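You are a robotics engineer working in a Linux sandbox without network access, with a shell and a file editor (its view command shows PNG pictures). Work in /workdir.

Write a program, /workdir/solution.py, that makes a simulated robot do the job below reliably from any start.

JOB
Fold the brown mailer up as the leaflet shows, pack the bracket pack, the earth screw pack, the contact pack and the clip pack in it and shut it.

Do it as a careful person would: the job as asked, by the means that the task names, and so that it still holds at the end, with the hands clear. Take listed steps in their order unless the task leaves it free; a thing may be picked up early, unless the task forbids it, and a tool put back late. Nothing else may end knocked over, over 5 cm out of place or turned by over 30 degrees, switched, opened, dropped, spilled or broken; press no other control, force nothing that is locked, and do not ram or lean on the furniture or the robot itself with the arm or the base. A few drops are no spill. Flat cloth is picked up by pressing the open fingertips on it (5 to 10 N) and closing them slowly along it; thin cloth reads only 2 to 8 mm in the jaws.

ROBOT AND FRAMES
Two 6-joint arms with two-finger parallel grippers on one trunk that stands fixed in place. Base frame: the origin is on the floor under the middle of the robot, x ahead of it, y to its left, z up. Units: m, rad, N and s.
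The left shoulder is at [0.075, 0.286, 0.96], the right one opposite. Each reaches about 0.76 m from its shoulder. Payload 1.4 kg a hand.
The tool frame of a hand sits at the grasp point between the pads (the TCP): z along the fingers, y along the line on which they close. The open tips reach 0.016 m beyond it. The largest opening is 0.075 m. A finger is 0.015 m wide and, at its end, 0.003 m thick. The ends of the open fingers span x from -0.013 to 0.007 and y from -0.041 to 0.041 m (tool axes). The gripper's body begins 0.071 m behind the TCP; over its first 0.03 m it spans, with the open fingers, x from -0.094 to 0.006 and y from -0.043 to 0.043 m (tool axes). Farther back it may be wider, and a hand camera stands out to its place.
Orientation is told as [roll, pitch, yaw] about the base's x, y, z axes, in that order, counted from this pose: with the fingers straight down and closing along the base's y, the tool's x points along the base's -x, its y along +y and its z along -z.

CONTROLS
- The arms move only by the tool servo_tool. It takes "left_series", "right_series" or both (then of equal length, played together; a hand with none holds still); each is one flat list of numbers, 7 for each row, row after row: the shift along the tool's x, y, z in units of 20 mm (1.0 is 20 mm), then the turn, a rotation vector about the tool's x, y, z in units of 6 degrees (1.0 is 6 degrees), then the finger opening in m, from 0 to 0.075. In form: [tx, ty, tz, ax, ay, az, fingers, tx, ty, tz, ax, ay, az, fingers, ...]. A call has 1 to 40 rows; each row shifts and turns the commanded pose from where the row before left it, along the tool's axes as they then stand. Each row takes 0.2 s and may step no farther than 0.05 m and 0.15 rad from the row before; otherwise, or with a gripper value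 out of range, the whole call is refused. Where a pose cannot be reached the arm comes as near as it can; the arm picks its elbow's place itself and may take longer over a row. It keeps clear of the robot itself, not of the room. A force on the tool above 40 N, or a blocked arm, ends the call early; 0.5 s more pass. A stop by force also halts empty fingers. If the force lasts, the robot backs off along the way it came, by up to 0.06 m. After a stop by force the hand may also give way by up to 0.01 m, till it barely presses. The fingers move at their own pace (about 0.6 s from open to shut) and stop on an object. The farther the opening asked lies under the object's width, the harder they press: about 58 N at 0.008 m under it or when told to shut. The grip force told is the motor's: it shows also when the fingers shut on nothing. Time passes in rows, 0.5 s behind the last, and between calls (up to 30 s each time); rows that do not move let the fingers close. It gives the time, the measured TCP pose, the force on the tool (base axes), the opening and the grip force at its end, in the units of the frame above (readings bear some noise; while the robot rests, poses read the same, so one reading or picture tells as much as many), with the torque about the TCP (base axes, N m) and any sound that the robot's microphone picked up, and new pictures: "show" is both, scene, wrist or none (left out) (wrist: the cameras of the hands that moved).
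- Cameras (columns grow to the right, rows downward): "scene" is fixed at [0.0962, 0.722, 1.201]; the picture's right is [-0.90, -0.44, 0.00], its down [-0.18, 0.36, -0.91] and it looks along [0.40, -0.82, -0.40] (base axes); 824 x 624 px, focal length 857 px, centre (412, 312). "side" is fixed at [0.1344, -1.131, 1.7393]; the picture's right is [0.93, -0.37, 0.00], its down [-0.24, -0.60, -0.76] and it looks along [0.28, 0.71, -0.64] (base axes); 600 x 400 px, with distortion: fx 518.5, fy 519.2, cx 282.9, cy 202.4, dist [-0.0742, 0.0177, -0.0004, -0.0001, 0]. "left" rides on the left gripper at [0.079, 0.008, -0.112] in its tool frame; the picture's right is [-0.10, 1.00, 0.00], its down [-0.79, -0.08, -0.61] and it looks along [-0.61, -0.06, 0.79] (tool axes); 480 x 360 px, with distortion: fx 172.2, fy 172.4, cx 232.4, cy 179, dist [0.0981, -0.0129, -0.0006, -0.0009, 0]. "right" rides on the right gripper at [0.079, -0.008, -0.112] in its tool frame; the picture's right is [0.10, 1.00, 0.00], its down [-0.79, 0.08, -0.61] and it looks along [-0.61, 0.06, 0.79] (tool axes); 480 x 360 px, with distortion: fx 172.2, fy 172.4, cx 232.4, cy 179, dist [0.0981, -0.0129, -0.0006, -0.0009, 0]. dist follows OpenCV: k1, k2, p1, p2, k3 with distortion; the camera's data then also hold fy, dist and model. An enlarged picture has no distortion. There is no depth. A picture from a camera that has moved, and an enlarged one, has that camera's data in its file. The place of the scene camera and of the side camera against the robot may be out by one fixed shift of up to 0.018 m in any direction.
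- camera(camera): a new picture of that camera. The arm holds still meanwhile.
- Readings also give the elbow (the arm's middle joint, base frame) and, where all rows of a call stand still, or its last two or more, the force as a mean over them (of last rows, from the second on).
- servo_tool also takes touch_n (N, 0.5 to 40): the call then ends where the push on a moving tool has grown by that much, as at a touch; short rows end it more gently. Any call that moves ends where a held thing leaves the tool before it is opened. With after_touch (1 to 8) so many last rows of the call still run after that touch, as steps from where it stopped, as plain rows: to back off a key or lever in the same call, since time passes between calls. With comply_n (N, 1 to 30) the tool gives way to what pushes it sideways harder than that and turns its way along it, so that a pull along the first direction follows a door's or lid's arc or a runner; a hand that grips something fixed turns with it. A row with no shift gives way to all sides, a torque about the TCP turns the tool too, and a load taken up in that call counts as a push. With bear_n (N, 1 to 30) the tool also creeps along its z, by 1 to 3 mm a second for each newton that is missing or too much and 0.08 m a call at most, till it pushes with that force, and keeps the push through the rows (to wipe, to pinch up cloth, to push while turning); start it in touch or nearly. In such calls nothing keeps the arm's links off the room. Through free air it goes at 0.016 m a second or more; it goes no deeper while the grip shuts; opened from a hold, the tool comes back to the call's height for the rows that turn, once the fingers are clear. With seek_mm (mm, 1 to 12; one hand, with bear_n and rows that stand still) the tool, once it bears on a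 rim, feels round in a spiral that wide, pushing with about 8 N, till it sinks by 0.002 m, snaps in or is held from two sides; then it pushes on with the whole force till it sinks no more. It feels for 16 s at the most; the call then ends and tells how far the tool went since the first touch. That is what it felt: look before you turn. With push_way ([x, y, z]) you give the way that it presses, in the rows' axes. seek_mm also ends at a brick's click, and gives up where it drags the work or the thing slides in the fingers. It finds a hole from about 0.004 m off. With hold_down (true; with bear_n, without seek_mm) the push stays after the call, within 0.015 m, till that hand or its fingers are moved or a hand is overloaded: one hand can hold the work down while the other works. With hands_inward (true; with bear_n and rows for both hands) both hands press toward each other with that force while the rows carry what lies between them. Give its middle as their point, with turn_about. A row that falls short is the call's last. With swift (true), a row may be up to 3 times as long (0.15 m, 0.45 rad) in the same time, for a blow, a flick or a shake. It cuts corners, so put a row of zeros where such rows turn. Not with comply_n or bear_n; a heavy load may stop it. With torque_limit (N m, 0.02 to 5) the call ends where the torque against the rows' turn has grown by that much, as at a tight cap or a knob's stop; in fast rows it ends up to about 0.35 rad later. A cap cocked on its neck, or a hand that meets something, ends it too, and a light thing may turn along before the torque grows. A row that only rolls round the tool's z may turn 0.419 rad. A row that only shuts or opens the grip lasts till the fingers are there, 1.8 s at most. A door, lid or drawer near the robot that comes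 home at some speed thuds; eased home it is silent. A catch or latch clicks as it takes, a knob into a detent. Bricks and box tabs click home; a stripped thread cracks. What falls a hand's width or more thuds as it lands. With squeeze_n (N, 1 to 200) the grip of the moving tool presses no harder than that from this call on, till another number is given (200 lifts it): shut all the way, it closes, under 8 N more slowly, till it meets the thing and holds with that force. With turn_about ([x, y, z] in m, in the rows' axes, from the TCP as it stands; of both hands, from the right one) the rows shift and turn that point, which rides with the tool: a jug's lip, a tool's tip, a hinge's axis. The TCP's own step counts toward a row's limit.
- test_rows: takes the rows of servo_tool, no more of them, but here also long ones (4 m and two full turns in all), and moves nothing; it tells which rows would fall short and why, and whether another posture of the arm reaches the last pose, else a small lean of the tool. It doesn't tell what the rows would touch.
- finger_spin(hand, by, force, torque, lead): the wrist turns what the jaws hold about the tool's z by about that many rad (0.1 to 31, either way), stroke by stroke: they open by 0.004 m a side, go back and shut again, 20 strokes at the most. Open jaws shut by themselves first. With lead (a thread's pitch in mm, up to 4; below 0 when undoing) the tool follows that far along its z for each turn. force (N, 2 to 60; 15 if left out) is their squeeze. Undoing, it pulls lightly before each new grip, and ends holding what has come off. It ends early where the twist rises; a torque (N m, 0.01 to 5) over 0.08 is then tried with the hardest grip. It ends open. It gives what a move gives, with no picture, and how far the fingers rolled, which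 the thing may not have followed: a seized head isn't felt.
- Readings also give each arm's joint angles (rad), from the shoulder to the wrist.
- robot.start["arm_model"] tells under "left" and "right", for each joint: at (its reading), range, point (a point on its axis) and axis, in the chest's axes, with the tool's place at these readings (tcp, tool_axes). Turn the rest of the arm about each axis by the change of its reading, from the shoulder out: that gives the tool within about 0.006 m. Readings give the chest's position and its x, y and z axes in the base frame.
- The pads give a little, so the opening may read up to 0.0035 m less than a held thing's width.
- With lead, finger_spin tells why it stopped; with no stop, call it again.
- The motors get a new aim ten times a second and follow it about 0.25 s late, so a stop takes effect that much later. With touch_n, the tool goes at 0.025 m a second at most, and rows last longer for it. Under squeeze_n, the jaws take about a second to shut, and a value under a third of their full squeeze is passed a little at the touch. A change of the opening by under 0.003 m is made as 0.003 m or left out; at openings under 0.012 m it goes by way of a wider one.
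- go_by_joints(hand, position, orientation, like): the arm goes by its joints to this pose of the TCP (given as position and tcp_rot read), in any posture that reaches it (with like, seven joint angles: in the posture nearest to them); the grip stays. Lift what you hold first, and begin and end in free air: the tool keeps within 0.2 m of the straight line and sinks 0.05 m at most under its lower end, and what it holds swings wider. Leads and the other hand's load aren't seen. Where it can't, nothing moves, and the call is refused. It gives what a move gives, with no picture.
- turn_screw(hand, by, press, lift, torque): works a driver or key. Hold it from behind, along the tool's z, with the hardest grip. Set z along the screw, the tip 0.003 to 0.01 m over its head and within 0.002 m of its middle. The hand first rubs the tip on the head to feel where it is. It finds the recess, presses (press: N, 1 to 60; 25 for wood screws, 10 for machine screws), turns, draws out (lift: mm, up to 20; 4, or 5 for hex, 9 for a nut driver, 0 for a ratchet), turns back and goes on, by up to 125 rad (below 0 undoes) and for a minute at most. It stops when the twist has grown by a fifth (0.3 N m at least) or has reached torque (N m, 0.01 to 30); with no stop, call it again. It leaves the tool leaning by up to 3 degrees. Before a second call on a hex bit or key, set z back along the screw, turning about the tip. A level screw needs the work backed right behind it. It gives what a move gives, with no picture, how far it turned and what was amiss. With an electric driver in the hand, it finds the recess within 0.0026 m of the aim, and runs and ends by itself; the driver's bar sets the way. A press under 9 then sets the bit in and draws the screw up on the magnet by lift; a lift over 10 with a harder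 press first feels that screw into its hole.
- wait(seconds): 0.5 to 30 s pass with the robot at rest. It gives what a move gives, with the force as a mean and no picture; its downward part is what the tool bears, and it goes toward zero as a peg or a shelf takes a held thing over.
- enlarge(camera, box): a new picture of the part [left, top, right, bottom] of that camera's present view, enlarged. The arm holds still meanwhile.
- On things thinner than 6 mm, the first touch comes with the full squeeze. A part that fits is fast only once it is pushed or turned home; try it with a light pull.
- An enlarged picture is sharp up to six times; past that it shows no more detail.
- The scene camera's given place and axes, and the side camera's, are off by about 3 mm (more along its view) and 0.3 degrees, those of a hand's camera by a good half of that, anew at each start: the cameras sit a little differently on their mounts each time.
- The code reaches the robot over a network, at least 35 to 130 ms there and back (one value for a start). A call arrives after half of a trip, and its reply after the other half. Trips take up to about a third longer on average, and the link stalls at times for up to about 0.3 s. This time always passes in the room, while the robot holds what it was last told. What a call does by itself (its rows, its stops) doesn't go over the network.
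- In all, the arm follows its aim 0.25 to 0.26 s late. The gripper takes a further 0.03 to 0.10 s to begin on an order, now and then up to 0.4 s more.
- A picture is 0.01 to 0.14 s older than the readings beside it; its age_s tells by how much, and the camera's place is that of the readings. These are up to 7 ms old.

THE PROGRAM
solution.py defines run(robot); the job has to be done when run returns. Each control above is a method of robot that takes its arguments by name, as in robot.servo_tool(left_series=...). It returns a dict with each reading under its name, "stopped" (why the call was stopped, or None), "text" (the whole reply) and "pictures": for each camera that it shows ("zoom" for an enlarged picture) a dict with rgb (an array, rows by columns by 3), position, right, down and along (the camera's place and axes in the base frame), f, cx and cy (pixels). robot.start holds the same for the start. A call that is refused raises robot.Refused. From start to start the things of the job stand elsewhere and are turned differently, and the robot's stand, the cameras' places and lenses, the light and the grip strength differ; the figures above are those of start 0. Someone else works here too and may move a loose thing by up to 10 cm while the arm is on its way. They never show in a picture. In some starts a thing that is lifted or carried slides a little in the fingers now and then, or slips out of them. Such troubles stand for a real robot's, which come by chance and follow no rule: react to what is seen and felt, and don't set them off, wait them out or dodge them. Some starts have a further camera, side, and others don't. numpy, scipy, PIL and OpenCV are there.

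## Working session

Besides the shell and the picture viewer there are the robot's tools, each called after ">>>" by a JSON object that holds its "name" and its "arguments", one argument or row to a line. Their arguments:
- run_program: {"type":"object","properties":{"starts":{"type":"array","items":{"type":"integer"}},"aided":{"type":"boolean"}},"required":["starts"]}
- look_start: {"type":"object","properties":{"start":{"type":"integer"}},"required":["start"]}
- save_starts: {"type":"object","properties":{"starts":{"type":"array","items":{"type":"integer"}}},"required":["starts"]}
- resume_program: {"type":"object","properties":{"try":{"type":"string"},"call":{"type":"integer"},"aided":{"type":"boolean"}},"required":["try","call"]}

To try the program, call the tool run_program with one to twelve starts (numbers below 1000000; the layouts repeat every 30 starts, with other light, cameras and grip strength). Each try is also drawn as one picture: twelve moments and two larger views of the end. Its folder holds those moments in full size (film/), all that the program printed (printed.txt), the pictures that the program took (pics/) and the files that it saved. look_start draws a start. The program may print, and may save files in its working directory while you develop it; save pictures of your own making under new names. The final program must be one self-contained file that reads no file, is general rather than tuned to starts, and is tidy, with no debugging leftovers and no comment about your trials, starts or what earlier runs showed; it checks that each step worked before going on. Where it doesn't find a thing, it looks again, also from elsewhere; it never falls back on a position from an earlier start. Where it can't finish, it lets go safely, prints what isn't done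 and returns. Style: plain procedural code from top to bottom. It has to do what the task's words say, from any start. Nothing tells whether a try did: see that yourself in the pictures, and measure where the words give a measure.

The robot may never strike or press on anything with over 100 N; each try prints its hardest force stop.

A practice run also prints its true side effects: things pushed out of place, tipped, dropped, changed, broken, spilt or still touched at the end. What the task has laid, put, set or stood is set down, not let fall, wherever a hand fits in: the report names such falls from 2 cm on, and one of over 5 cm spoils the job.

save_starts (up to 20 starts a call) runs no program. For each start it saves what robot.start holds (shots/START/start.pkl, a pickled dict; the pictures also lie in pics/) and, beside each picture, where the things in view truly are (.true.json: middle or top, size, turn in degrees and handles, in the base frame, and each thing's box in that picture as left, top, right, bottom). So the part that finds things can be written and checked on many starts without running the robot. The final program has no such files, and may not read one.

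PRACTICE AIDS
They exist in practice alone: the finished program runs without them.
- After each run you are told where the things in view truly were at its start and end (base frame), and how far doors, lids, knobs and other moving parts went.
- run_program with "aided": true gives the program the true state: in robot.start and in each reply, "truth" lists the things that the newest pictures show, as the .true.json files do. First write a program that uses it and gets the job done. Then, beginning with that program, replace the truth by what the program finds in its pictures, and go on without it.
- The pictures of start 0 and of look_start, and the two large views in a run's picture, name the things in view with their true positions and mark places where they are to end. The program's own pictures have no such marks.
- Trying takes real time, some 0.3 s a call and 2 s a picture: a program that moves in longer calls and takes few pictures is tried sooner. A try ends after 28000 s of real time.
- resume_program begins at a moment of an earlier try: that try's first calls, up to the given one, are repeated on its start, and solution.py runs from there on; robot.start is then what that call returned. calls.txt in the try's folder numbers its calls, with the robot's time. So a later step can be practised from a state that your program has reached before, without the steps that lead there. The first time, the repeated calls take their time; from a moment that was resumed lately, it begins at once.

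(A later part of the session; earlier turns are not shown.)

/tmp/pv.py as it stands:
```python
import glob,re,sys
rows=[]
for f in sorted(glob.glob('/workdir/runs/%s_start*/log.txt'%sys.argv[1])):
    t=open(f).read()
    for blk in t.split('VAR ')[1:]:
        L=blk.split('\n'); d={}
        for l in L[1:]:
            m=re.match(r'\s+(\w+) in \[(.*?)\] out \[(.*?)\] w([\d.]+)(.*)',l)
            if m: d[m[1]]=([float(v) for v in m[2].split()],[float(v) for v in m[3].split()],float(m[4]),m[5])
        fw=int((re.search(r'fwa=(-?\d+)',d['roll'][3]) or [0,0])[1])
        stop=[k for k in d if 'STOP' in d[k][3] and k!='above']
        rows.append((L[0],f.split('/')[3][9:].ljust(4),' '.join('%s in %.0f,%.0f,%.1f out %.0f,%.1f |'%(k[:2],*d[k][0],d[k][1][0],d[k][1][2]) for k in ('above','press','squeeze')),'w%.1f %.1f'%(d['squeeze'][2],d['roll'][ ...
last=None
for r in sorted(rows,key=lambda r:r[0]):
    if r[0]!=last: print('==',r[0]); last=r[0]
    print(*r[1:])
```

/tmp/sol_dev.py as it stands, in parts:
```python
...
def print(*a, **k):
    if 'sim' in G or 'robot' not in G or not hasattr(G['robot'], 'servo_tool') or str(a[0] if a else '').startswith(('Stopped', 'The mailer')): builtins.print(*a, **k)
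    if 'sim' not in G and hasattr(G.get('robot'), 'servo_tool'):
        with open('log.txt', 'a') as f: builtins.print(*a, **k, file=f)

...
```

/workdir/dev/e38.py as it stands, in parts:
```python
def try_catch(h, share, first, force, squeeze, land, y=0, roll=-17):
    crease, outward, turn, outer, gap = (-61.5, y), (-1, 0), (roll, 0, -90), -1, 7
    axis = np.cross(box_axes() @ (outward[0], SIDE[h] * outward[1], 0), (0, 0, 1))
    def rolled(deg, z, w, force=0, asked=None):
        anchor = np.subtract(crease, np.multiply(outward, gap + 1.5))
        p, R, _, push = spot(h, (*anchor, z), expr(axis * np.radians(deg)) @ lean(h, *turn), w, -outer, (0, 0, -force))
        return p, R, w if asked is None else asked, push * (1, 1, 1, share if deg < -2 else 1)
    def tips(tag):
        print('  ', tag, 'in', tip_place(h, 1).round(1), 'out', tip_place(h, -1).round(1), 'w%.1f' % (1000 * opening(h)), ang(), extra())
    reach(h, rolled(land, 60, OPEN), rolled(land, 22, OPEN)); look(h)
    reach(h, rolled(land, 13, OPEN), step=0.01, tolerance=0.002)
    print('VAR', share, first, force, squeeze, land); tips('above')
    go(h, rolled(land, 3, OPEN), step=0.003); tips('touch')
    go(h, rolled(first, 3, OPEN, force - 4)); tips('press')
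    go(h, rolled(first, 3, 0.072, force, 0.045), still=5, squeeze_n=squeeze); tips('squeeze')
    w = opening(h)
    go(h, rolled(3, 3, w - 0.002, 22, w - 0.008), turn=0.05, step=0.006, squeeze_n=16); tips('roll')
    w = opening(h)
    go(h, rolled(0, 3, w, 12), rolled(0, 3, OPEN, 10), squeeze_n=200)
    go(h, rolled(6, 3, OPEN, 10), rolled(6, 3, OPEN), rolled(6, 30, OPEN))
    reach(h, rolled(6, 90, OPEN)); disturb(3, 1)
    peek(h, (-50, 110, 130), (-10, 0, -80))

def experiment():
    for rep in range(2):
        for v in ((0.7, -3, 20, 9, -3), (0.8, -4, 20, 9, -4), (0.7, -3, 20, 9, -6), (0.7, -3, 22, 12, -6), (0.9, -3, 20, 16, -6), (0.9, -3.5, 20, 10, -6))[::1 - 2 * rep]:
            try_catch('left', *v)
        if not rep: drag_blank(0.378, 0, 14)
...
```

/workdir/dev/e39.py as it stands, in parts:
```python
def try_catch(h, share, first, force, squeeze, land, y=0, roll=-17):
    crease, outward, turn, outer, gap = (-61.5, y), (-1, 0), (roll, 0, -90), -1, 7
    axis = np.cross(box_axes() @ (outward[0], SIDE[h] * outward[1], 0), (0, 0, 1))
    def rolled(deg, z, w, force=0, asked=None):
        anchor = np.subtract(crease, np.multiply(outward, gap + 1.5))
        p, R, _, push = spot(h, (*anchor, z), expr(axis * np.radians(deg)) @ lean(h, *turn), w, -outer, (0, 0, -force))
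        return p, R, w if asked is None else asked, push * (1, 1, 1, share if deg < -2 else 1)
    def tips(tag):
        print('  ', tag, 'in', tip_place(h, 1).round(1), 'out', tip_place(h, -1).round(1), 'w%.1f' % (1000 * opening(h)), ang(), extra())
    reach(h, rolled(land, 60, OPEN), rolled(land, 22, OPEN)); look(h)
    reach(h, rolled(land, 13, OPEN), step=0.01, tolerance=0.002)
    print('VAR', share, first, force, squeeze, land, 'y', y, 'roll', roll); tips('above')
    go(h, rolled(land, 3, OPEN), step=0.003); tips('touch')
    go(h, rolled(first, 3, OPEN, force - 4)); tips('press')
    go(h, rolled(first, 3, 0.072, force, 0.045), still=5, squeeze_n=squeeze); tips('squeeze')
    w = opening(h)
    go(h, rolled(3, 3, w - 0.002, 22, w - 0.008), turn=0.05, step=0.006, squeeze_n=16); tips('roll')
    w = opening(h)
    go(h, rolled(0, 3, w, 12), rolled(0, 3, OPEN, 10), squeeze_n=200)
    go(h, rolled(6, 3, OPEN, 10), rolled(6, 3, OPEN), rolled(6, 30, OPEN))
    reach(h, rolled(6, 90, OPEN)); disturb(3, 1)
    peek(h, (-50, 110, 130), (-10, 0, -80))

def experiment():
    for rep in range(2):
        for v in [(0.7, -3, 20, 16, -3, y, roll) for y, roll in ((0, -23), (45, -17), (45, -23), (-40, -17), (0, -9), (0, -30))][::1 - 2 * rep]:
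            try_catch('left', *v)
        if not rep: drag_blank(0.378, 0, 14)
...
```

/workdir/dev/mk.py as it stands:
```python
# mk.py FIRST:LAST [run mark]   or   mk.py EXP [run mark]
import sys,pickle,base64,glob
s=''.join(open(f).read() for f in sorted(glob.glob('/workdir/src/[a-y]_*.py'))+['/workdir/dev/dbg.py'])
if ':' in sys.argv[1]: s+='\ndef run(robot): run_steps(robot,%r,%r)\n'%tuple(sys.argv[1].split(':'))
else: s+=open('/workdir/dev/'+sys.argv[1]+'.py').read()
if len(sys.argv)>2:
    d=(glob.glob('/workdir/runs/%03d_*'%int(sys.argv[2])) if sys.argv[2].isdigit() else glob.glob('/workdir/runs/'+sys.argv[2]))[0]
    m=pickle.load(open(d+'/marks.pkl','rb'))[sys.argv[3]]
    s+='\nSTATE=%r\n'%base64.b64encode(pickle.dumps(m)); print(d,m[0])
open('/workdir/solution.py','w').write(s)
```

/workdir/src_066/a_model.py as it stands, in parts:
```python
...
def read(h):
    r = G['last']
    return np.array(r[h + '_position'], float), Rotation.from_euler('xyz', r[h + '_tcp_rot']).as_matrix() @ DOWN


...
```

>>> {"name": "run_program", "arguments": {
  "starts": [166,135,47,49],
  "aided": true
}}

```text
start 166: the program ran to its end; ended at 424 s after 252 calls; force stops 0; side effects: none; picture: runs/069_start166/film.png
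truly, at the start (base frame, m): brown mailer middle [0.348, -0.068, 0.741], turned -85.0 degrees; bracket pack middle [0.337, 0.306, 0.752], turned -11.0 degrees; brown mailer inside top [0.352, -0.068, 0.743], turned -85.0 degrees; earth screw pack middle [0.449, 0.192, 0.749], turned 153.0 degrees; contact pack middle [0.402, -0.473, 0.75], turned 7.0 degrees; clip pack middle [0.321, -0.402, 0.749], turned -31.0 degrees; brown mailer left outer wall middle [0.338, 0.067, 0.741], turned to 0.0 degrees (shut 90.0, open 0.0); brown mailer left wall top middle [0.335, 0.101, 0.741], turned to 0.0 degrees (shut 90.0, open 0.0); brown mailer left inner wall middle [0.332, 0.136, 0.741], turned to 0.0 degrees (shut 90.0, open 0.0); brown mailer left front ear middle [0.247, 0.052, 0.741], turned to -0.0 degrees (shut 90.0, open 0.0); brown mailer left back ear middle [0.43, 0.066, 0.741], turned to 0.0 degrees (shut 90.0, open 0.0); brown mailer front wall middle [0.256, -0.075, 0.741], turned to 0.0 degrees (shut 90.0, open 0.0); brown mailer right wall top middle [0.362, -0.237, 0.741], turned to 0.0 degrees (shut 90.0, open 0.0); brown mailer right outer wall middle [0.359, -0.202, 0.741], turned to 0.0 degrees (shut 90.0, open 0.0); brown mailer right inner wall middle [0.365, -0.271, 0.741], turned to 0.0 degrees (shut 90.0, open 0.0); brown mailer right front ear middle [0.267, -0.202, 0.741], turned to -0.0 degrees (shut 90.0, open 0.0)
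truly, at the end (base frame, m): brown mailer middle [0.367, -0.007, 0.742], turned -76.0 degrees; bracket pack middle [0.33, 0.34, 0.752], turned 1.0 degrees; brown mailer inside top [0.371, -0.006, 0.743], turned -76.0 degrees; earth screw pack middle [0.476, 0.34, 0.749], turned 180.0 degrees; contact pack middle [0.402, -0.473, 0.75], turned 7.0 degrees; clip pack middle [0.321, -0.402, 0.749], turned -31.0 degrees; brown mailer left front ear middle [0.247, 0.095, 0.742], turned to 0.0 degrees (shut 90.0, open 0.0); brown mailer left outer wall middle [0.334, 0.124, 0.742], turned to 0.0 degrees (shut 90.0, open 0.0); brown mailer left wall top middle [0.326, 0.158, 0.742], turned to -0.1 degrees (shut 90.0, open 0.0); brown mailer left inner wall middle [0.317, 0.191, 0.742], turned to 0.1 degrees (shut 90.0, open 0.0); brown mailer front wall middle [0.277, -0.029, 0.742], turned to 0.2 degrees (shut 90.0, open 0.0); brown mailer left back ear middle [0.425, 0.139, 0.742], turned to 0.0 degrees (shut 90.0, open 0.0); brown mailer back wall middle [0.457, 0.016, 0.742], turned to -0.0 degrees (shut 90.0, open 0.0); brown mailer left lid wing middle [0.519, 0.15, 0.742], turned to 0.0 degrees (shut 90.0, open 0.0); brown mailer right front ear middle [0.309, -0.152, 0.742], turned to 0.0 degrees (shut 90.0, open 0.0); brown mailer right outer wall middle [0.4, -0.138, 0.742], turned to 0.0 degrees (shut 90.0, open 0.0)
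truly, parts that move: brown mailer left outer wall turns from 90 (shut) to 0 (open) degrees: 0 at the start, 0 to 0.1 on the way, 0 at the end; brown mailer left wall top turns from 90 (shut) to 0 (open) degrees: 0 at the start, -0.1 to 0 on the way, -0.1 at the end; brown mailer left inner wall turns from 90 (shut) to 0 (open) degrees: 0 at the start, 0 to 0.1 on the way, 0.1 at the end; brown mailer left front ear turns from 90 (shut) to 0 (open) degrees: -0 at the start, -0 to -0 on the way, 0 at the end; brown mailer left back ear turns from 90 (shut) to 0 (open) degrees: 0 at the start, 0 to 0 on the way, 0 at the end; brown mailer front wall turns from 90 (shut) to 0 (open) degrees: 0 at the start, 0 to 5.3 on the way, 0.2 at the end; brown mailer right wall top turns from 90 (shut) to 0 (open) degrees: 0 at the start, -0.1 to 0 on the way, -0 at the end; brown mailer right outer wall turns from 90 (shut) to 0 (open) degrees: 0 at the start, 0 to 0.1 on the way, 0 at the end
The mailer is folded, packed and shut.

start 135: the program ran to its end; ended at 427 s after 252 calls; force stops 0; side effects: none; picture: runs/069_start135/film.png
truly, at the start (base frame, m): brown mailer middle [0.321, -0.011, 0.741], turned -97.0 degrees; bracket pack middle [0.215, 0.449, 0.752], turned -86.0 degrees; brown mailer inside top [0.325, -0.011, 0.743], turned -97.0 degrees; earth screw pack middle [0.39, 0.341, 0.749], turned 63.0 degrees; contact pack middle [0.346, -0.305, 0.75], turned -23.0 degrees; clip pack middle [0.22, -0.306, 0.749], turned 160.0 degrees; brown mailer right outer wall middle [0.304, -0.144, 0.741], turned to 0.0 degrees (shut 90.0, open 0.0); brown mailer right back ear middle [0.396, -0.149, 0.741], turned to 0.0 degrees (shut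 90.0, open 0.0); brown mailer right wall top middle [0.299, -0.179, 0.741], turned to 0.0 degrees (shut 90.0, open 0.0); brown mailer back wall middle [0.413, -0.023, 0.741], turned to -0.0 degrees (shut 90.0, open 0.0); brown mailer right front ear middle [0.214, -0.125, 0.741], turned to -0.0 degrees (shut 90.0, open 0.0); brown mailer front wall middle [0.229, 0.001, 0.741], turned to 0.0 degrees (shut 90.0, open 0.0); brown mailer right inner wall middle [0.295, -0.213, 0.741], turned to 0.0 degrees (shut 90.0, open 0.0); brown mailer right lid wing middle [0.49, -0.149, 0.741], turned to 0.0 degrees (shut 90.0, open 0.0); brown mailer lid middle [0.504, -0.034, 0.741], turned to -0.0 degrees (shut 90.0, open 0.0); brown mailer left wall top middle [0.343, 0.158, 0.741], turned to 0.0 degrees (shut 90.0, open 0.0)
truly, at the end (base frame, m): brown mailer middle [0.374, -0.009, 0.742], turned -77.0 degrees; bracket pack middle [0.215, 0.449, 0.752], turned -86.0 degrees; brown mailer inside top [0.378, -0.008, 0.743], turned -77.0 degrees; earth screw pack middle [0.39, 0.341, 0.749], turned 63.0 degrees; contact pack middle [0.359, -0.345, 0.75], turned -1.0 degrees; clip pack middle [0.354, -0.424, 0.749], turned 179.0 degrees; brown mailer left front ear middle [0.255, 0.094, 0.742], turned to 0.0 degrees (shut 90.0, open 0.0); brown mailer left outer wall middle [0.343, 0.123, 0.742], turned to 0.1 degrees (shut 90.0, open 0.0); brown mailer left wall top middle [0.335, 0.156, 0.742], turned to -0.0 degrees (shut 90.0, open 0.0); brown mailer left inner wall middle [0.327, 0.19, 0.742], turned to 0.0 degrees (shut 90.0, open 0.0); brown mailer front wall middle [0.283, -0.03, 0.742], turned to 0.7 degrees (shut 90.0, open 0.0); brown mailer left back ear middle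 [0.434, 0.136, 0.742], turned to 0.0 degrees (shut 90.0, open 0.0); brown mailer back wall middle [0.464, 0.012, 0.742], turned to -0.0 degrees (shut 90.0, open 0.0); brown mailer left lid wing middle [0.528, 0.146, 0.742], turned to 0.0 degrees (shut 90.0, open 0.0); brown mailer right front ear middle [0.314, -0.154, 0.742], turned to 0.0 degrees (shut 90.0, open 0.0); brown mailer right outer wall middle [0.405, -0.14, 0.742], turned to 0.0 degrees (shut 90.0, open 0.0)
truly, parts that move: brown mailer right outer wall turns from 90 (shut) to 0 (open) degrees: 0 at the start, 0 to 0.1 on the way, 0 at the end; brown mailer right back ear turns from 90 (shut) to 0 (open) degrees: 0 at the start, 0 to 0 on the way, 0 at the end; brown mailer right wall top turns from 90 (shut) to 0 (open) degrees: 0 at the start, -0.1 to 0 on the way, -0 at the end; brown mailer back wall turns from 90 (shut) to 0 (open) degrees: -0 at the start, -0 to -0 on the way, -0 at the end; brown mailer right front ear turns from 90 (shut) to 0 (open) degrees: -0 at the start, -0 to -0 on the way, 0 at the end; brown mailer front wall turns from 90 (shut) to 0 (open) degrees: 0 at the start, 0 to 6.9 on the way, 0.7 at the end; brown mailer right inner wall turns from 90 (shut) to 0 (open) degrees: 0 at the start, 0 to 0.1 on the way, 0 at the end; brown mailer right lid wing turns from 90 (shut) to 0 (open) degrees: 0 at the start, 0 to 0.3 on the way, 0.3 at the end
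The mailer is folded, packed and shut.

start 47: the program ran to its end; ended at 415 s after 243 calls; force stops 0; side effects: none; picture: runs/069_start47/film.png
truly, at the start (base frame, m): brown mailer middle [0.31, -0.073, 0.741], turned -98.0 degrees; bracket pack middle [0.301, 0.248, 0.752], turned -72.0 degrees; brown mailer inside top [0.314, -0.074, 0.743], turned -98.0 degrees; earth screw pack middle [0.464, 0.187, 0.749], turned 92.0 degrees; contact pack middle [0.316, -0.494, 0.75], turned -16.0 degrees; clip pack middle [0.356, -0.368, 0.749], turned 140.0 degrees; brown mailer left front ear middle [0.237, 0.066, 0.741], turned to -0.0 degrees (shut 90.0, open 0.0); brown mailer left outer wall middle [0.329, 0.061, 0.741], turned to 0.0 degrees (shut 90.0, open 0.0); brown mailer right back ear middle [0.383, -0.212, 0.741], turned to 0.0 degrees (shut 90.0, open 0.0); brown mailer left wall top middle [0.334, 0.095, 0.741], turned to 0.0 degrees (shut 90.0, open 0.0); brown mailer right inner wall middle [0.281, -0.275, 0.741], turned to 0.0 degrees (shut 90.0, open 0.0); brown mailer right wall top middle [0.286, -0.241, 0.741], turned to 0.0 degrees (shut 90.0, open 0.0); brown mailer front wall middle [0.218, -0.06, 0.741], turned to 0.0 degrees (shut 90.0, open 0.0); brown mailer left inner wall middle [0.338, 0.129, 0.741], turned to 0.0 degrees (shut 90.0, open 0.0); brown mailer right outer wall middle [0.291, -0.207, 0.741], turned to 0.0 degrees (shut 90.0, open 0.0); brown mailer right lid wing middle [0.477, -0.213, 0.741], turned to 0.0 degrees (shut 90.0, open 0.0)
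truly, at the end (base frame, m): brown mailer middle [0.378, -0.012, 0.742], turned -79.0 degrees; bracket pack middle [0.348, 0.335, 0.752], turned -2.0 degrees; brown mailer inside top [0.382, -0.011, 0.743], turned -79.0 degrees; earth screw pack middle [0.496, 0.333, 0.749], turned 179.0 degrees; contact pack middle [0.316, -0.494, 0.75], turned -16.0 degrees; clip pack middle [0.356, -0.368, 0.749], turned 140.0 degrees; brown mailer left front ear middle [0.263, 0.095, 0.742], turned to 0.6 degrees (shut 90.0, open 0.0); brown mailer left outer wall middle [0.351, 0.12, 0.742], turned to 0.0 degrees (shut 90.0, open 0.0); brown mailer left wall top middle [0.344, 0.155, 0.742], turned to -0.1 degrees (shut 90.0, open 0.0); brown mailer left inner wall middle [0.337, 0.188, 0.742], turned to 0.1 degrees (shut 90.0, open 0.0); brown mailer front wall middle [0.287, -0.03, 0.742], turned to 0.1 degrees (shut 90.0, open 0.0); brown mailer left back ear middle [0.443, 0.131, 0.742], turned to 0.0 degrees (shut 90.0, open 0.0); brown mailer back wall middle [0.469, 0.006, 0.742], turned to 0.0 degrees (shut 90.0, open 0.0); brown mailer left lid wing middle [0.537, 0.138, 0.742], turned to 0.0 degrees (shut 90.0, open 0.0); brown mailer right front ear middle [0.313, -0.155, 0.742], turned to 0.6 degrees (shut 90.0, open 0.0); brown mailer right outer wall middle [0.404, -0.144, 0.742], turned to 0.0 degrees (shut 90.0, open 0.0)
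truly, parts that move: brown mailer left front ear turns from 90 (shut) to 0 (open) degrees: -0 at the start, -0 to 0.6 on the way, 0.6 at the end; brown mailer left outer wall turns from 90 (shut) to 0 (open) degrees: 0 at the start, 0 to 0.1 on the way, 0 at the end; brown mailer right back ear turns from 90 (shut) to 0 (open) degrees: 0 at the start, 0 to 0.1 on the way, 0.1 at the end; brown mailer left wall top turns from 90 (shut) to 0 (open) degrees: 0 at the start, -0.1 to 0 on the way, -0.1 at the end; brown mailer right inner wall turns from 90 (shut) to 0 (open) degrees: 0 at the start, 0 to 0.1 on the way, 0.1 at the end; brown mailer right wall top turns from 90 (shut) to 0 (open) degrees: 0 at the start, 0 to 0 on the way, -0 at the end; brown mailer front wall turns from 90 (shut) to 0 (open) degrees: 0 at the start, 0 to 5.8 on the way, 0.1 at the end; brown mailer left inner wall turns from 90 (shut) to 0 (open) degrees: 0 at the start, 0 to 0.1 on the way, 0.1 at the end
The mailer is folded, packed and shut.

start 49: the program ran to its end; ended at 345 s after 214 calls; force stops 0; side effects: none; picture: runs/069_start49/film.png
truly, at the start (base frame, m): brown mailer middle [0.388, -0.014, 0.741], turned -106.0 degrees; bracket pack middle [0.27, 0.39, 0.752], turned -45.0 degrees; brown mailer inside top [0.392, -0.015, 0.743], turned -106.0 degrees; earth screw pack middle [0.373, 0.34, 0.749], turned -141.0 degrees; contact pack middle [0.422, -0.344, 0.75], turned -147.0 degrees; clip pack middle [0.298, -0.371, 0.749], turned -154.0 degrees; brown mailer left front ear middle [0.335, 0.134, 0.741], turned to -0.0 degrees (shut 90.0, open 0.0); brown mailer left wall top middle [0.434, 0.149, 0.741], turned to 0.0 degrees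 (shut 90.0, open 0.0); brown mailer left inner wall middle [0.444, 0.182, 0.741], turned to 0.0 degrees (shut 90.0, open 0.0); brown mailer left outer wall middle [0.425, 0.116, 0.741], turned to 0.0 degrees (shut 90.0, open 0.0); brown mailer right wall top middle [0.341, -0.177, 0.741], turned to 0.0 degrees (shut 90.0, open 0.0); brown mailer right outer wall middle [0.351, -0.144, 0.741], turned to 0.0 degrees (shut 90.0, open 0.0); brown mailer right front ear middle [0.264, -0.111, 0.741], turned to -0.0 degrees (shut 90.0, open 0.0); brown mailer right inner wall middle [0.332, -0.21, 0.741], turned to 0.0 degrees (shut 90.0, open 0.0); brown mailer right back ear middle [0.441, -0.162, 0.741], turned to 0.0 degrees (shut 90.0, open 0.0); brown mailer front wall middle [0.299, 0.012, 0.741], turned to 0.0 degrees (shut 90.0, open 0.0)
truly, at the end (base frame, m): brown mailer middle [0.37, 0.0, 0.742], turned -77.0 degrees; bracket pack middle [0.27, 0.39, 0.752], turned -45.0 degrees; brown mailer inside top [0.374, 0.001, 0.743], turned -77.0 degrees; earth screw pack middle [0.373, 0.34, 0.749], turned -141.0 degrees; contact pack middle [0.422, -0.344, 0.75], turned -147.0 degrees; clip pack middle [0.298, -0.371, 0.749], turned -154.0 degrees; brown mailer left front ear middle [0.252, 0.103, 0.742], turned to 0.0 degrees (shut 90.0, open 0.0); brown mailer left outer wall middle [0.339, 0.131, 0.742], turned to 0.0 degrees (shut 90.0, open 0.0); brown mailer left wall top middle [0.331, 0.165, 0.742], turned to -0.0 degrees (shut 90.0, open 0.0); brown mailer left inner wall middle [0.323, 0.199, 0.742], turned to 0.0 degrees (shut 90.0, open 0.0); brown mailer front wall middle [0.28, -0.021, 0.742], turned to 0.7 degrees (shut 90.0, open 0.0); brown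 mailer left back ear middle [0.43, 0.145, 0.742], turned to 0.0 degrees (shut 90.0, open 0.0); brown mailer back wall middle [0.461, 0.021, 0.742], turned to -0.0 degrees (shut 90.0, open 0.0); brown mailer left lid wing middle [0.524, 0.155, 0.742], turned to 0.0 degrees (shut 90.0, open 0.0); brown mailer right front ear middle [0.31, -0.145, 0.742], turned to 0.0 degrees (shut 90.0, open 0.0); brown mailer right outer wall middle [0.401, -0.131, 0.742], turned to 0.0 degrees (shut 90.0, open 0.0)
truly, parts that move: brown mailer left front ear turns from 90 (shut) to 0 (open) degrees: -0 at the start, -0 to -0 on the way, 0 at the end; brown mailer left wall top turns from 90 (shut) to 0 (open) degrees: 0 at the start, 0 to 0 on the way, -0 at the end; brown mailer left inner wall turns from 90 (shut) to 0 (open) degrees: 0 at the start, 0 to 0.1 on the way, 0 at the end; brown mailer left outer wall turns from 90 (shut) to 0 (open) degrees: 0 at the start, 0 to 0 on the way, 0 at the end; brown mailer right wall top turns from 90 (shut) to 0 (open) degrees: 0 at the start, 0 to 0 on the way, -0 at the end; brown mailer right outer wall turns from 90 (shut) to 0 (open) degrees: 0 at the start, 0 to 0 on the way, 0 at the end; brown mailer right front ear turns from 90 (shut) to 0 (open) degrees: -0 at the start, -0 to -0 on the way, 0 at the end; brown mailer right inner wall turns from 90 (shut) to 0 (open) degrees: 0 at the start, 0 to 0.1 on the way, 0 at the end
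The mailer is folded, packed and shut.
```

```bash
cd /workdir; cp runs/066_start151/solution.py solution.py; python /tmp/pv.py 069
```

```text
== 0.7 -3 20 9 -3
135  ab in -54,1,14.8 out -132,11.0 | pr in -59,4,4.0 out -136,1.8 | sq in -65,6,1.7 out -134,0.6 | w66.1 64.6 fwa 7 
135  ab in -53,1,13.2 out -131,8.9 | pr in -58,4,4.2 out -135,2.0 | sq in -62,5,2.9 out -132,1.6 | w66.7 66.4 fwa 6 
166  ab in -57,-2,13.3 out -134,9.4 | pr in -58,3,6.9 out -136,5.1 | sq in -61,5,3.5 out -132,2.4 | w68.3 65.6 fwa 4 
166  ab in -53,-0,13.7 out -131,9.6 | pr in -54,1,8.7 out -132,5.5 | sq in -66,3,3.7 out -129,2.2 | w60.2 52.4 fwa 0 
47   ab in -54,1,14.1 out -132,10.4 | pr in -58,4,4.6 out -135,2.2 | sq in -65,7,1.8 out -133,0.7 | w65.0 64.7 fwa 6 
47   ab in -55,-0,11.8 out -133,7.6 | pr in -58,2,4.6 out -136,2.6 | sq in -62,4,3.3 out -130,2.0 | w65.0 57.4 fwa 0 
49   ab in -55,-1,13.9 out -133,10.1 | pr in -57,2,5.3 out -135,3.3 | sq in -60,2,3.9 out -132,2.3 | w68.3 60.2 fwa 0 
49   ab in -53,-1,14.2 out -131,9.9 | pr in -57,5,5.0 out -134,2.7 | sq in -62,5,3.0 out -129,1.3 | w64.4 64.1 fwa 6 
== 0.7 -3 20 9 -6
135  ab in -52,1,13.8 out -129,5.8 | pr in -56,2,3.6 out -133,1.8 | sq in -61,3,2.6 out -128,1.2 | w64.2 56.3 fwa 0 
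135  ab in -55,0,14.3 out -132,6.3 | pr in -58,2,3.3 out -136,1.6 | sq in -63,3,2.0 out -127,0.6 | w60.5 53.1 fwa 0 
166  ab in -53,0,14.7 out -130,6.6 | pr in -55,2,6.8 out -132,4.8 | sq in -59,3,5.8 out -126,4.0 | w63.9 55.8 fwa 0 
166  ab in -55,5,13.8 out -133,6.2 | pr in -56,7,6.5 out -134,4.6 | sq in -60,9,2.4 out -130,0.9 | w66.6 65.3 fwa 5 
47   ab in -52,-0,15.6 out -129,7.3 | pr in -56,2,4.0 out -133,2.1 | sq in -60,3,2.9 out -128,1.5 | w65.3 57.8 fwa 0 
47   ab in -53,-1,13.4 out -130,5.1 | pr in -57,1,4.1 out -134,2.3 | sq in -62,2,3.3 out -128,1.8 | w63.0 54.8 fwa 0 
49   ab in -52,1,14.2 out -129,6.2 | pr in -54,3,5.3 out -131,3.2 | sq in -57,4,4.4 out -128,2.7 | w68.3 68.0 fwa 5 
49   ab in -51,-2,15.5 out -128,6.9 | pr in -54,2,5.1 out -131,2.9 | sq in -57,3,4.6 out -128,2.7 | w68.3 67.8 fwa 5 
== 0.7 -3 22 12 -6
135  ab in -53,2,13.5 out -131,5.3 | pr in -57,3,3.2 out -135,1.7 | sq in -63,6,1.0 out -128,-0.2 | w61.9 53.1 fwa 0 
135  ab in -52,1,13.8 out -129,5.8 | pr in -56,3,3.2 out -134,1.5 | sq in -59,5,1.7 out -132,0.5 | w70.2 69.9 fwa 6 
166  ab in -56,2,14.3 out -133,6.6 | pr in -56,3,6.3 out -134,4.4 | sq in -61,7,2.0 out -130,0.7 | w65.6 65.6 fwa 5 
166  ab in -54,-2,15.1 out -132,6.7 | pr in -56,0,7.0 out -133,4.9 | sq in -63,3,2.8 out -125,1.1 | w59.5 51.0 fwa 0 
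47   ab in -52,0,14.0 out -130,5.6 | pr in -57,3,3.6 out -134,2.1 | sq in -63,6,1.2 out -130,0.1 | w64.4 62.4 fwa 4 
47   ab in -52,-2,13.8 out -130,5.5 | pr in -56,2,3.4 out -134,1.8 | sq in -61,3,2.0 out -129,0.8 | w64.4 62.0 fwa 5 
49   ab in -53,0,14.7 out -131,6.4 | pr in -56,2,4.7 out -133,2.7 | sq in -59,5,2.4 out -129,0.8 | w67.2 60.5 fwa 0 
49   ab in -54,4,12.7 out -132,4.8 | pr in -56,6,4.9 out -133,2.8 | sq in -60,7,4.1 out -128,2.3 | w65.0 64.7 fwa 6 
== 0.8 -4 20 9 -4
135  ab in -53,0,13.5 out -131,8.2 | pr in -58,4,5.5 out -135,1.5 | sq in -69,5,1.6 out -134,0.4 | w61.9 61.3 fwa 7 
135  ab in -52,1,14.5 out -130,9.0 | pr in -57,5,4.5 out -135,0.7 | sq in -69,6,1.2 out -134,-0.1 | w61.9 53.4 fwa 0 
166  ab in -53,2,11.4 out -130,6.2 | pr in -55,3,8.7 out -132,4.6 | sq in -68,4,3.6 out -127,1.9 | w55.8 49.0 fwa 0 
166  ab in -52,-2,13.5 out -129,7.7 | pr in -54,1,9.2 out -131,4.7 | sq in -69,1,3.3 out -126,1.6 | w53.4 46.6 fwa 0 
47   ab in -54,-1,14.0 out -132,8.4 | pr in -60,2,4.9 out -137,2.1 | sq in -70,4,2.2 out -133,0.9 | w60.4 52.5 fwa 0 
47   ab in -52,-1,14.2 out -130,8.5 | pr in -58,4,5.5 out -135,1.4 | sq in -69,5,1.6 out -131,0.4 | w59.1 51.5 fwa 0 
49   ab in -51,1,14.7 out -129,9.3 | pr in -55,5,7.1 out -132,2.6 | sq in -68,4,2.7 out -130,1.0 | w59.4 59.1 fwa 7 
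49   ab in -52,1,13.4 out -130,7.9 | pr in -56,4,7.1 out -133,2.5 | sq in -69,3,3.3 out -128,1.6 | w56.6 49.3 fwa 0 
== 0.9 -3 20 16 -6
135  ab in -53,0,13.3 out -131,5.0 | pr in -57,3,3.1 out -135,1.7 | sq in -62,4,1.7 out -127,0.5 | w61.1 53.3 fwa 0 
135  ab in -53,-0,14.3 out -130,6.4 | pr in -57,2,3.3 out -134,1.6 | sq in -62,2,2.3 out -127,0.9 | w62.1 54.2 fwa 0 
166  ab in -50,-2,15.6 out -127,6.5 | pr in -52,1,6.5 out -130,4.5 | sq in -58,3,5.2 out -123,3.6 | w62.6 60.9 fwa 4 
166  ab in -53,2,14.7 out -130,6.4 | pr in -54,4,6.3 out -132,4.5 | sq in -57,5,4.3 out -129,2.8 | w68.3 68.0 fwa 5 
47   ab in -53,-1,14.8 out -130,6.2 | pr in -57,1,4.1 out -135,2.5 | sq in -63,2,2.1 out -128,0.9 | w62.0 60.1 fwa 5 
47   ab in -54,6,12.7 out -132,4.9 | pr in -57,7,3.7 out -135,2.2 | sq in -60,8,2.4 out -132,1.1 | w68.3 68.0 fwa 6 
49   ab in -52,1,13.5 out -129,5.7 | pr in -55,3,5.1 out -132,3.1 | sq in -58,4,4.2 out -129,2.6 | w68.0 67.8 fwa 6 
49   ab in -54,0,13.8 out -132,5.8 | pr in -56,3,4.8 out -134,2.7 | sq in -60,4,4.1 out -128,2.3 | w65.2 65.0 fwa 6 
== 0.9 -3.5 20 10 -6
135  ab in -52,-0,14.3 out -130,6.2 | pr in -56,3,3.5 out -134,1.8 | sq in -62,3,2.5 out -128,1.3 | w62.2 54.1 fwa 0 
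135  ab in -54,0,14.3 out -131,5.9 | pr in -58,3,3.4 out -135,1.6 | sq in -60,4,2.2 out -131,0.9 | w67.5 67.4 fwa 6 
166  ab in -53,-0,14.9 out -130,6.6 | pr in -55,1,6.9 out -132,4.8 | sq in -61,2,5.8 out -126,4.0 | w61.5 53.4 fwa 0 
166  ab in -55,2,13.9 out -132,6.1 | pr in -57,3,6.9 out -134,4.8 | sq in -61,4,5.4 out -130,3.6 | w66.0 65.6 fwa 5 
47   ab in -53,2,13.3 out -130,5.3 | pr in -57,3,4.3 out -135,2.6 | sq in -60,5,2.9 out -133,1.7 | w70.6 70.3 fwa 4 
47   ab in -53,-0,15.1 out -130,6.9 | pr in -57,2,4.0 out -135,2.2 | sq in -61,3,2.5 out -133,1.3 | w69.0 68.6 fwa 6 
49   ab in -54,0,12.7 out -131,4.4 | pr in -57,3,5.1 out -134,3.1 | sq in -60,4,4.1 out -129,2.3 | w65.8 65.5 fwa 6 
49   ab in -54,-0,15.3 out -131,7.1 | pr in -56,2,5.2 out -134,2.9 | sq in -60,3,4.3 out -128,2.4 | w65.2 65.0 fwa 6 
```

```bash
cd /workdir; python - <<'E'
s=open('dev/e38.py').read()
s=s.replace("print('VAR', share, first, force, squeeze, land)","print('VAR', share, first, force, squeeze, land, 'y', y, 'roll', roll)")
a=s.index("((0.7, -3, 20, 9, -3)"); b=s.index("[::1 - 2 * rep]")
s=s[:a]+"[(0.7, -3, 20, 16, -3, y, roll) for y, roll in ((0, -23), (45, -17), (45, -23), (-40, -17), (0, -9), (0, -30))]"+s[b:]
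open('dev/e39.py','w').write(s)
E
python dev/mk.py e39; sed -n 1,60p dev/geo.py | cut -c1-220
```

```text
# offline convex model of the arms (dev only)
import numpy as np, itertools
def boxp(x,y,z): return np.array(list(itertools.product(x,y,z)),float)
def cyl(a,b,r,n=10):
    a,b=np.array(a,float),np.array(b,float); d=(b-a)/np.linalg.norm(b-a); u=np.cross(d,[.3,.5,.8]); u/=np.linalg.norm(u); v=np.cross(d,u)
    c=[r*(np.cos(t)*u+np.sin(t)*v) for t in np.arange(n)*2*np.pi/n]
    return np.vstack([a+c,b+c])
# finger (+y side), tool frame mm, inner face at y=0
GFINGER=[np.vstack([boxp((-5,4),(0,3),(15,)),boxp((-8,4),(0,3.5),(12,)),boxp((-18,5),(0,6),(0,))]),
        np.vstack([boxp((-18,5),(0,6),(0,)),boxp((-57,6),(2,17),(-47,))]),
        np.vstack([boxp((-57,6),(2,17),(-47,)),boxp((-94,6),(3,28),(-63,-70))])]
def hand_parts(g):
    c=np.array([86,8*g,-123]); Rc=np.array([[-.1*g,1,0],[-.79,-.08*g,-.61],[-.61,-.06*g,.79]])
    return [boxp((-94,6),(-46,46),(-71,-91)), cyl((-44,0,-91),(-44,0,-137),29), boxp((-90,-70),(-14,14),(-91,-111)),
            boxp((-20,80),(8*g-4,8*g+4),(-127,-119)), boxp((-12,12),(-12,12),(-12,12))@Rc+c]
def link_frames(h,q):
    """transform of each link from the arm_model pose"""
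    a=ARM[h]; R=np.eye(3); t=np.zeros(3); out=[]
    for w,c,d in zip(a['axis'],a['point'],q-a['at']):
        Q=expr(w*d); t=t+R@(c-Q@c); R=R@Q; out.append((R,t))
    return out
def links(h):
    """convex pieces per link in world at the arm_model pose"""
    a=ARM[h]; P=a['point']; A=a['axis']; g=1 if h=='left' else -1
    T=lambda v: v/1000@a['R'].T+a['tcp']
    z=a['R'][:,2]; o=T(np.array([-44,0,0.])); n=A[4]
    j5=o+z*((P[4]-o)@z); n=n*np.sign((P[4]-j5)@n)
    mid=lambda p: p-A[1]*((p-P[0])@A[1])
    e,w=mid(P[2]),mid(P[3]); s=mid(P[1])
    L={1:[cyl(s,e,.036)],2:[cyl(e,w,.036),cyl(e-A[1]*.04,e+A[1]*.04,.04)],
       3:[cyl(w-A[1]*.035,w+A[1]*.035,.032),cyl(w,j5+(w-j5)*.55,.033),cyl(j5+n*.030-z*.005,j5+n*.090-z*.005,.034)],
       4:[cyl(T(np.array([-44,0,-137.])),T(np.array([-44,0,-198.])),.03)],5:[T(p) for p in hand_parts(g)]}
    return L,{s_:[T(p*[1,s_,1]) for p in GFINGER] for s_ in (1,-1)}
def pieces(h,q,w):
    L,F=ARM[h].setdefault('geo',None) or links(h); ARM[h]['geo']=(L,F)
    fr=link_frames(h,q); out=[]
    for k,ps in L.items(): out+=[(k,p@fr[k][0].T+fr[k][1]) for p in ps]
    for s,ps in F.items(): out+=[(6+i,(p+s*w/2*ARM[h]['R'][:,1])@fr[5][0].T+fr[5][1]) for i,p in enumerate(ps)]
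    return out
```

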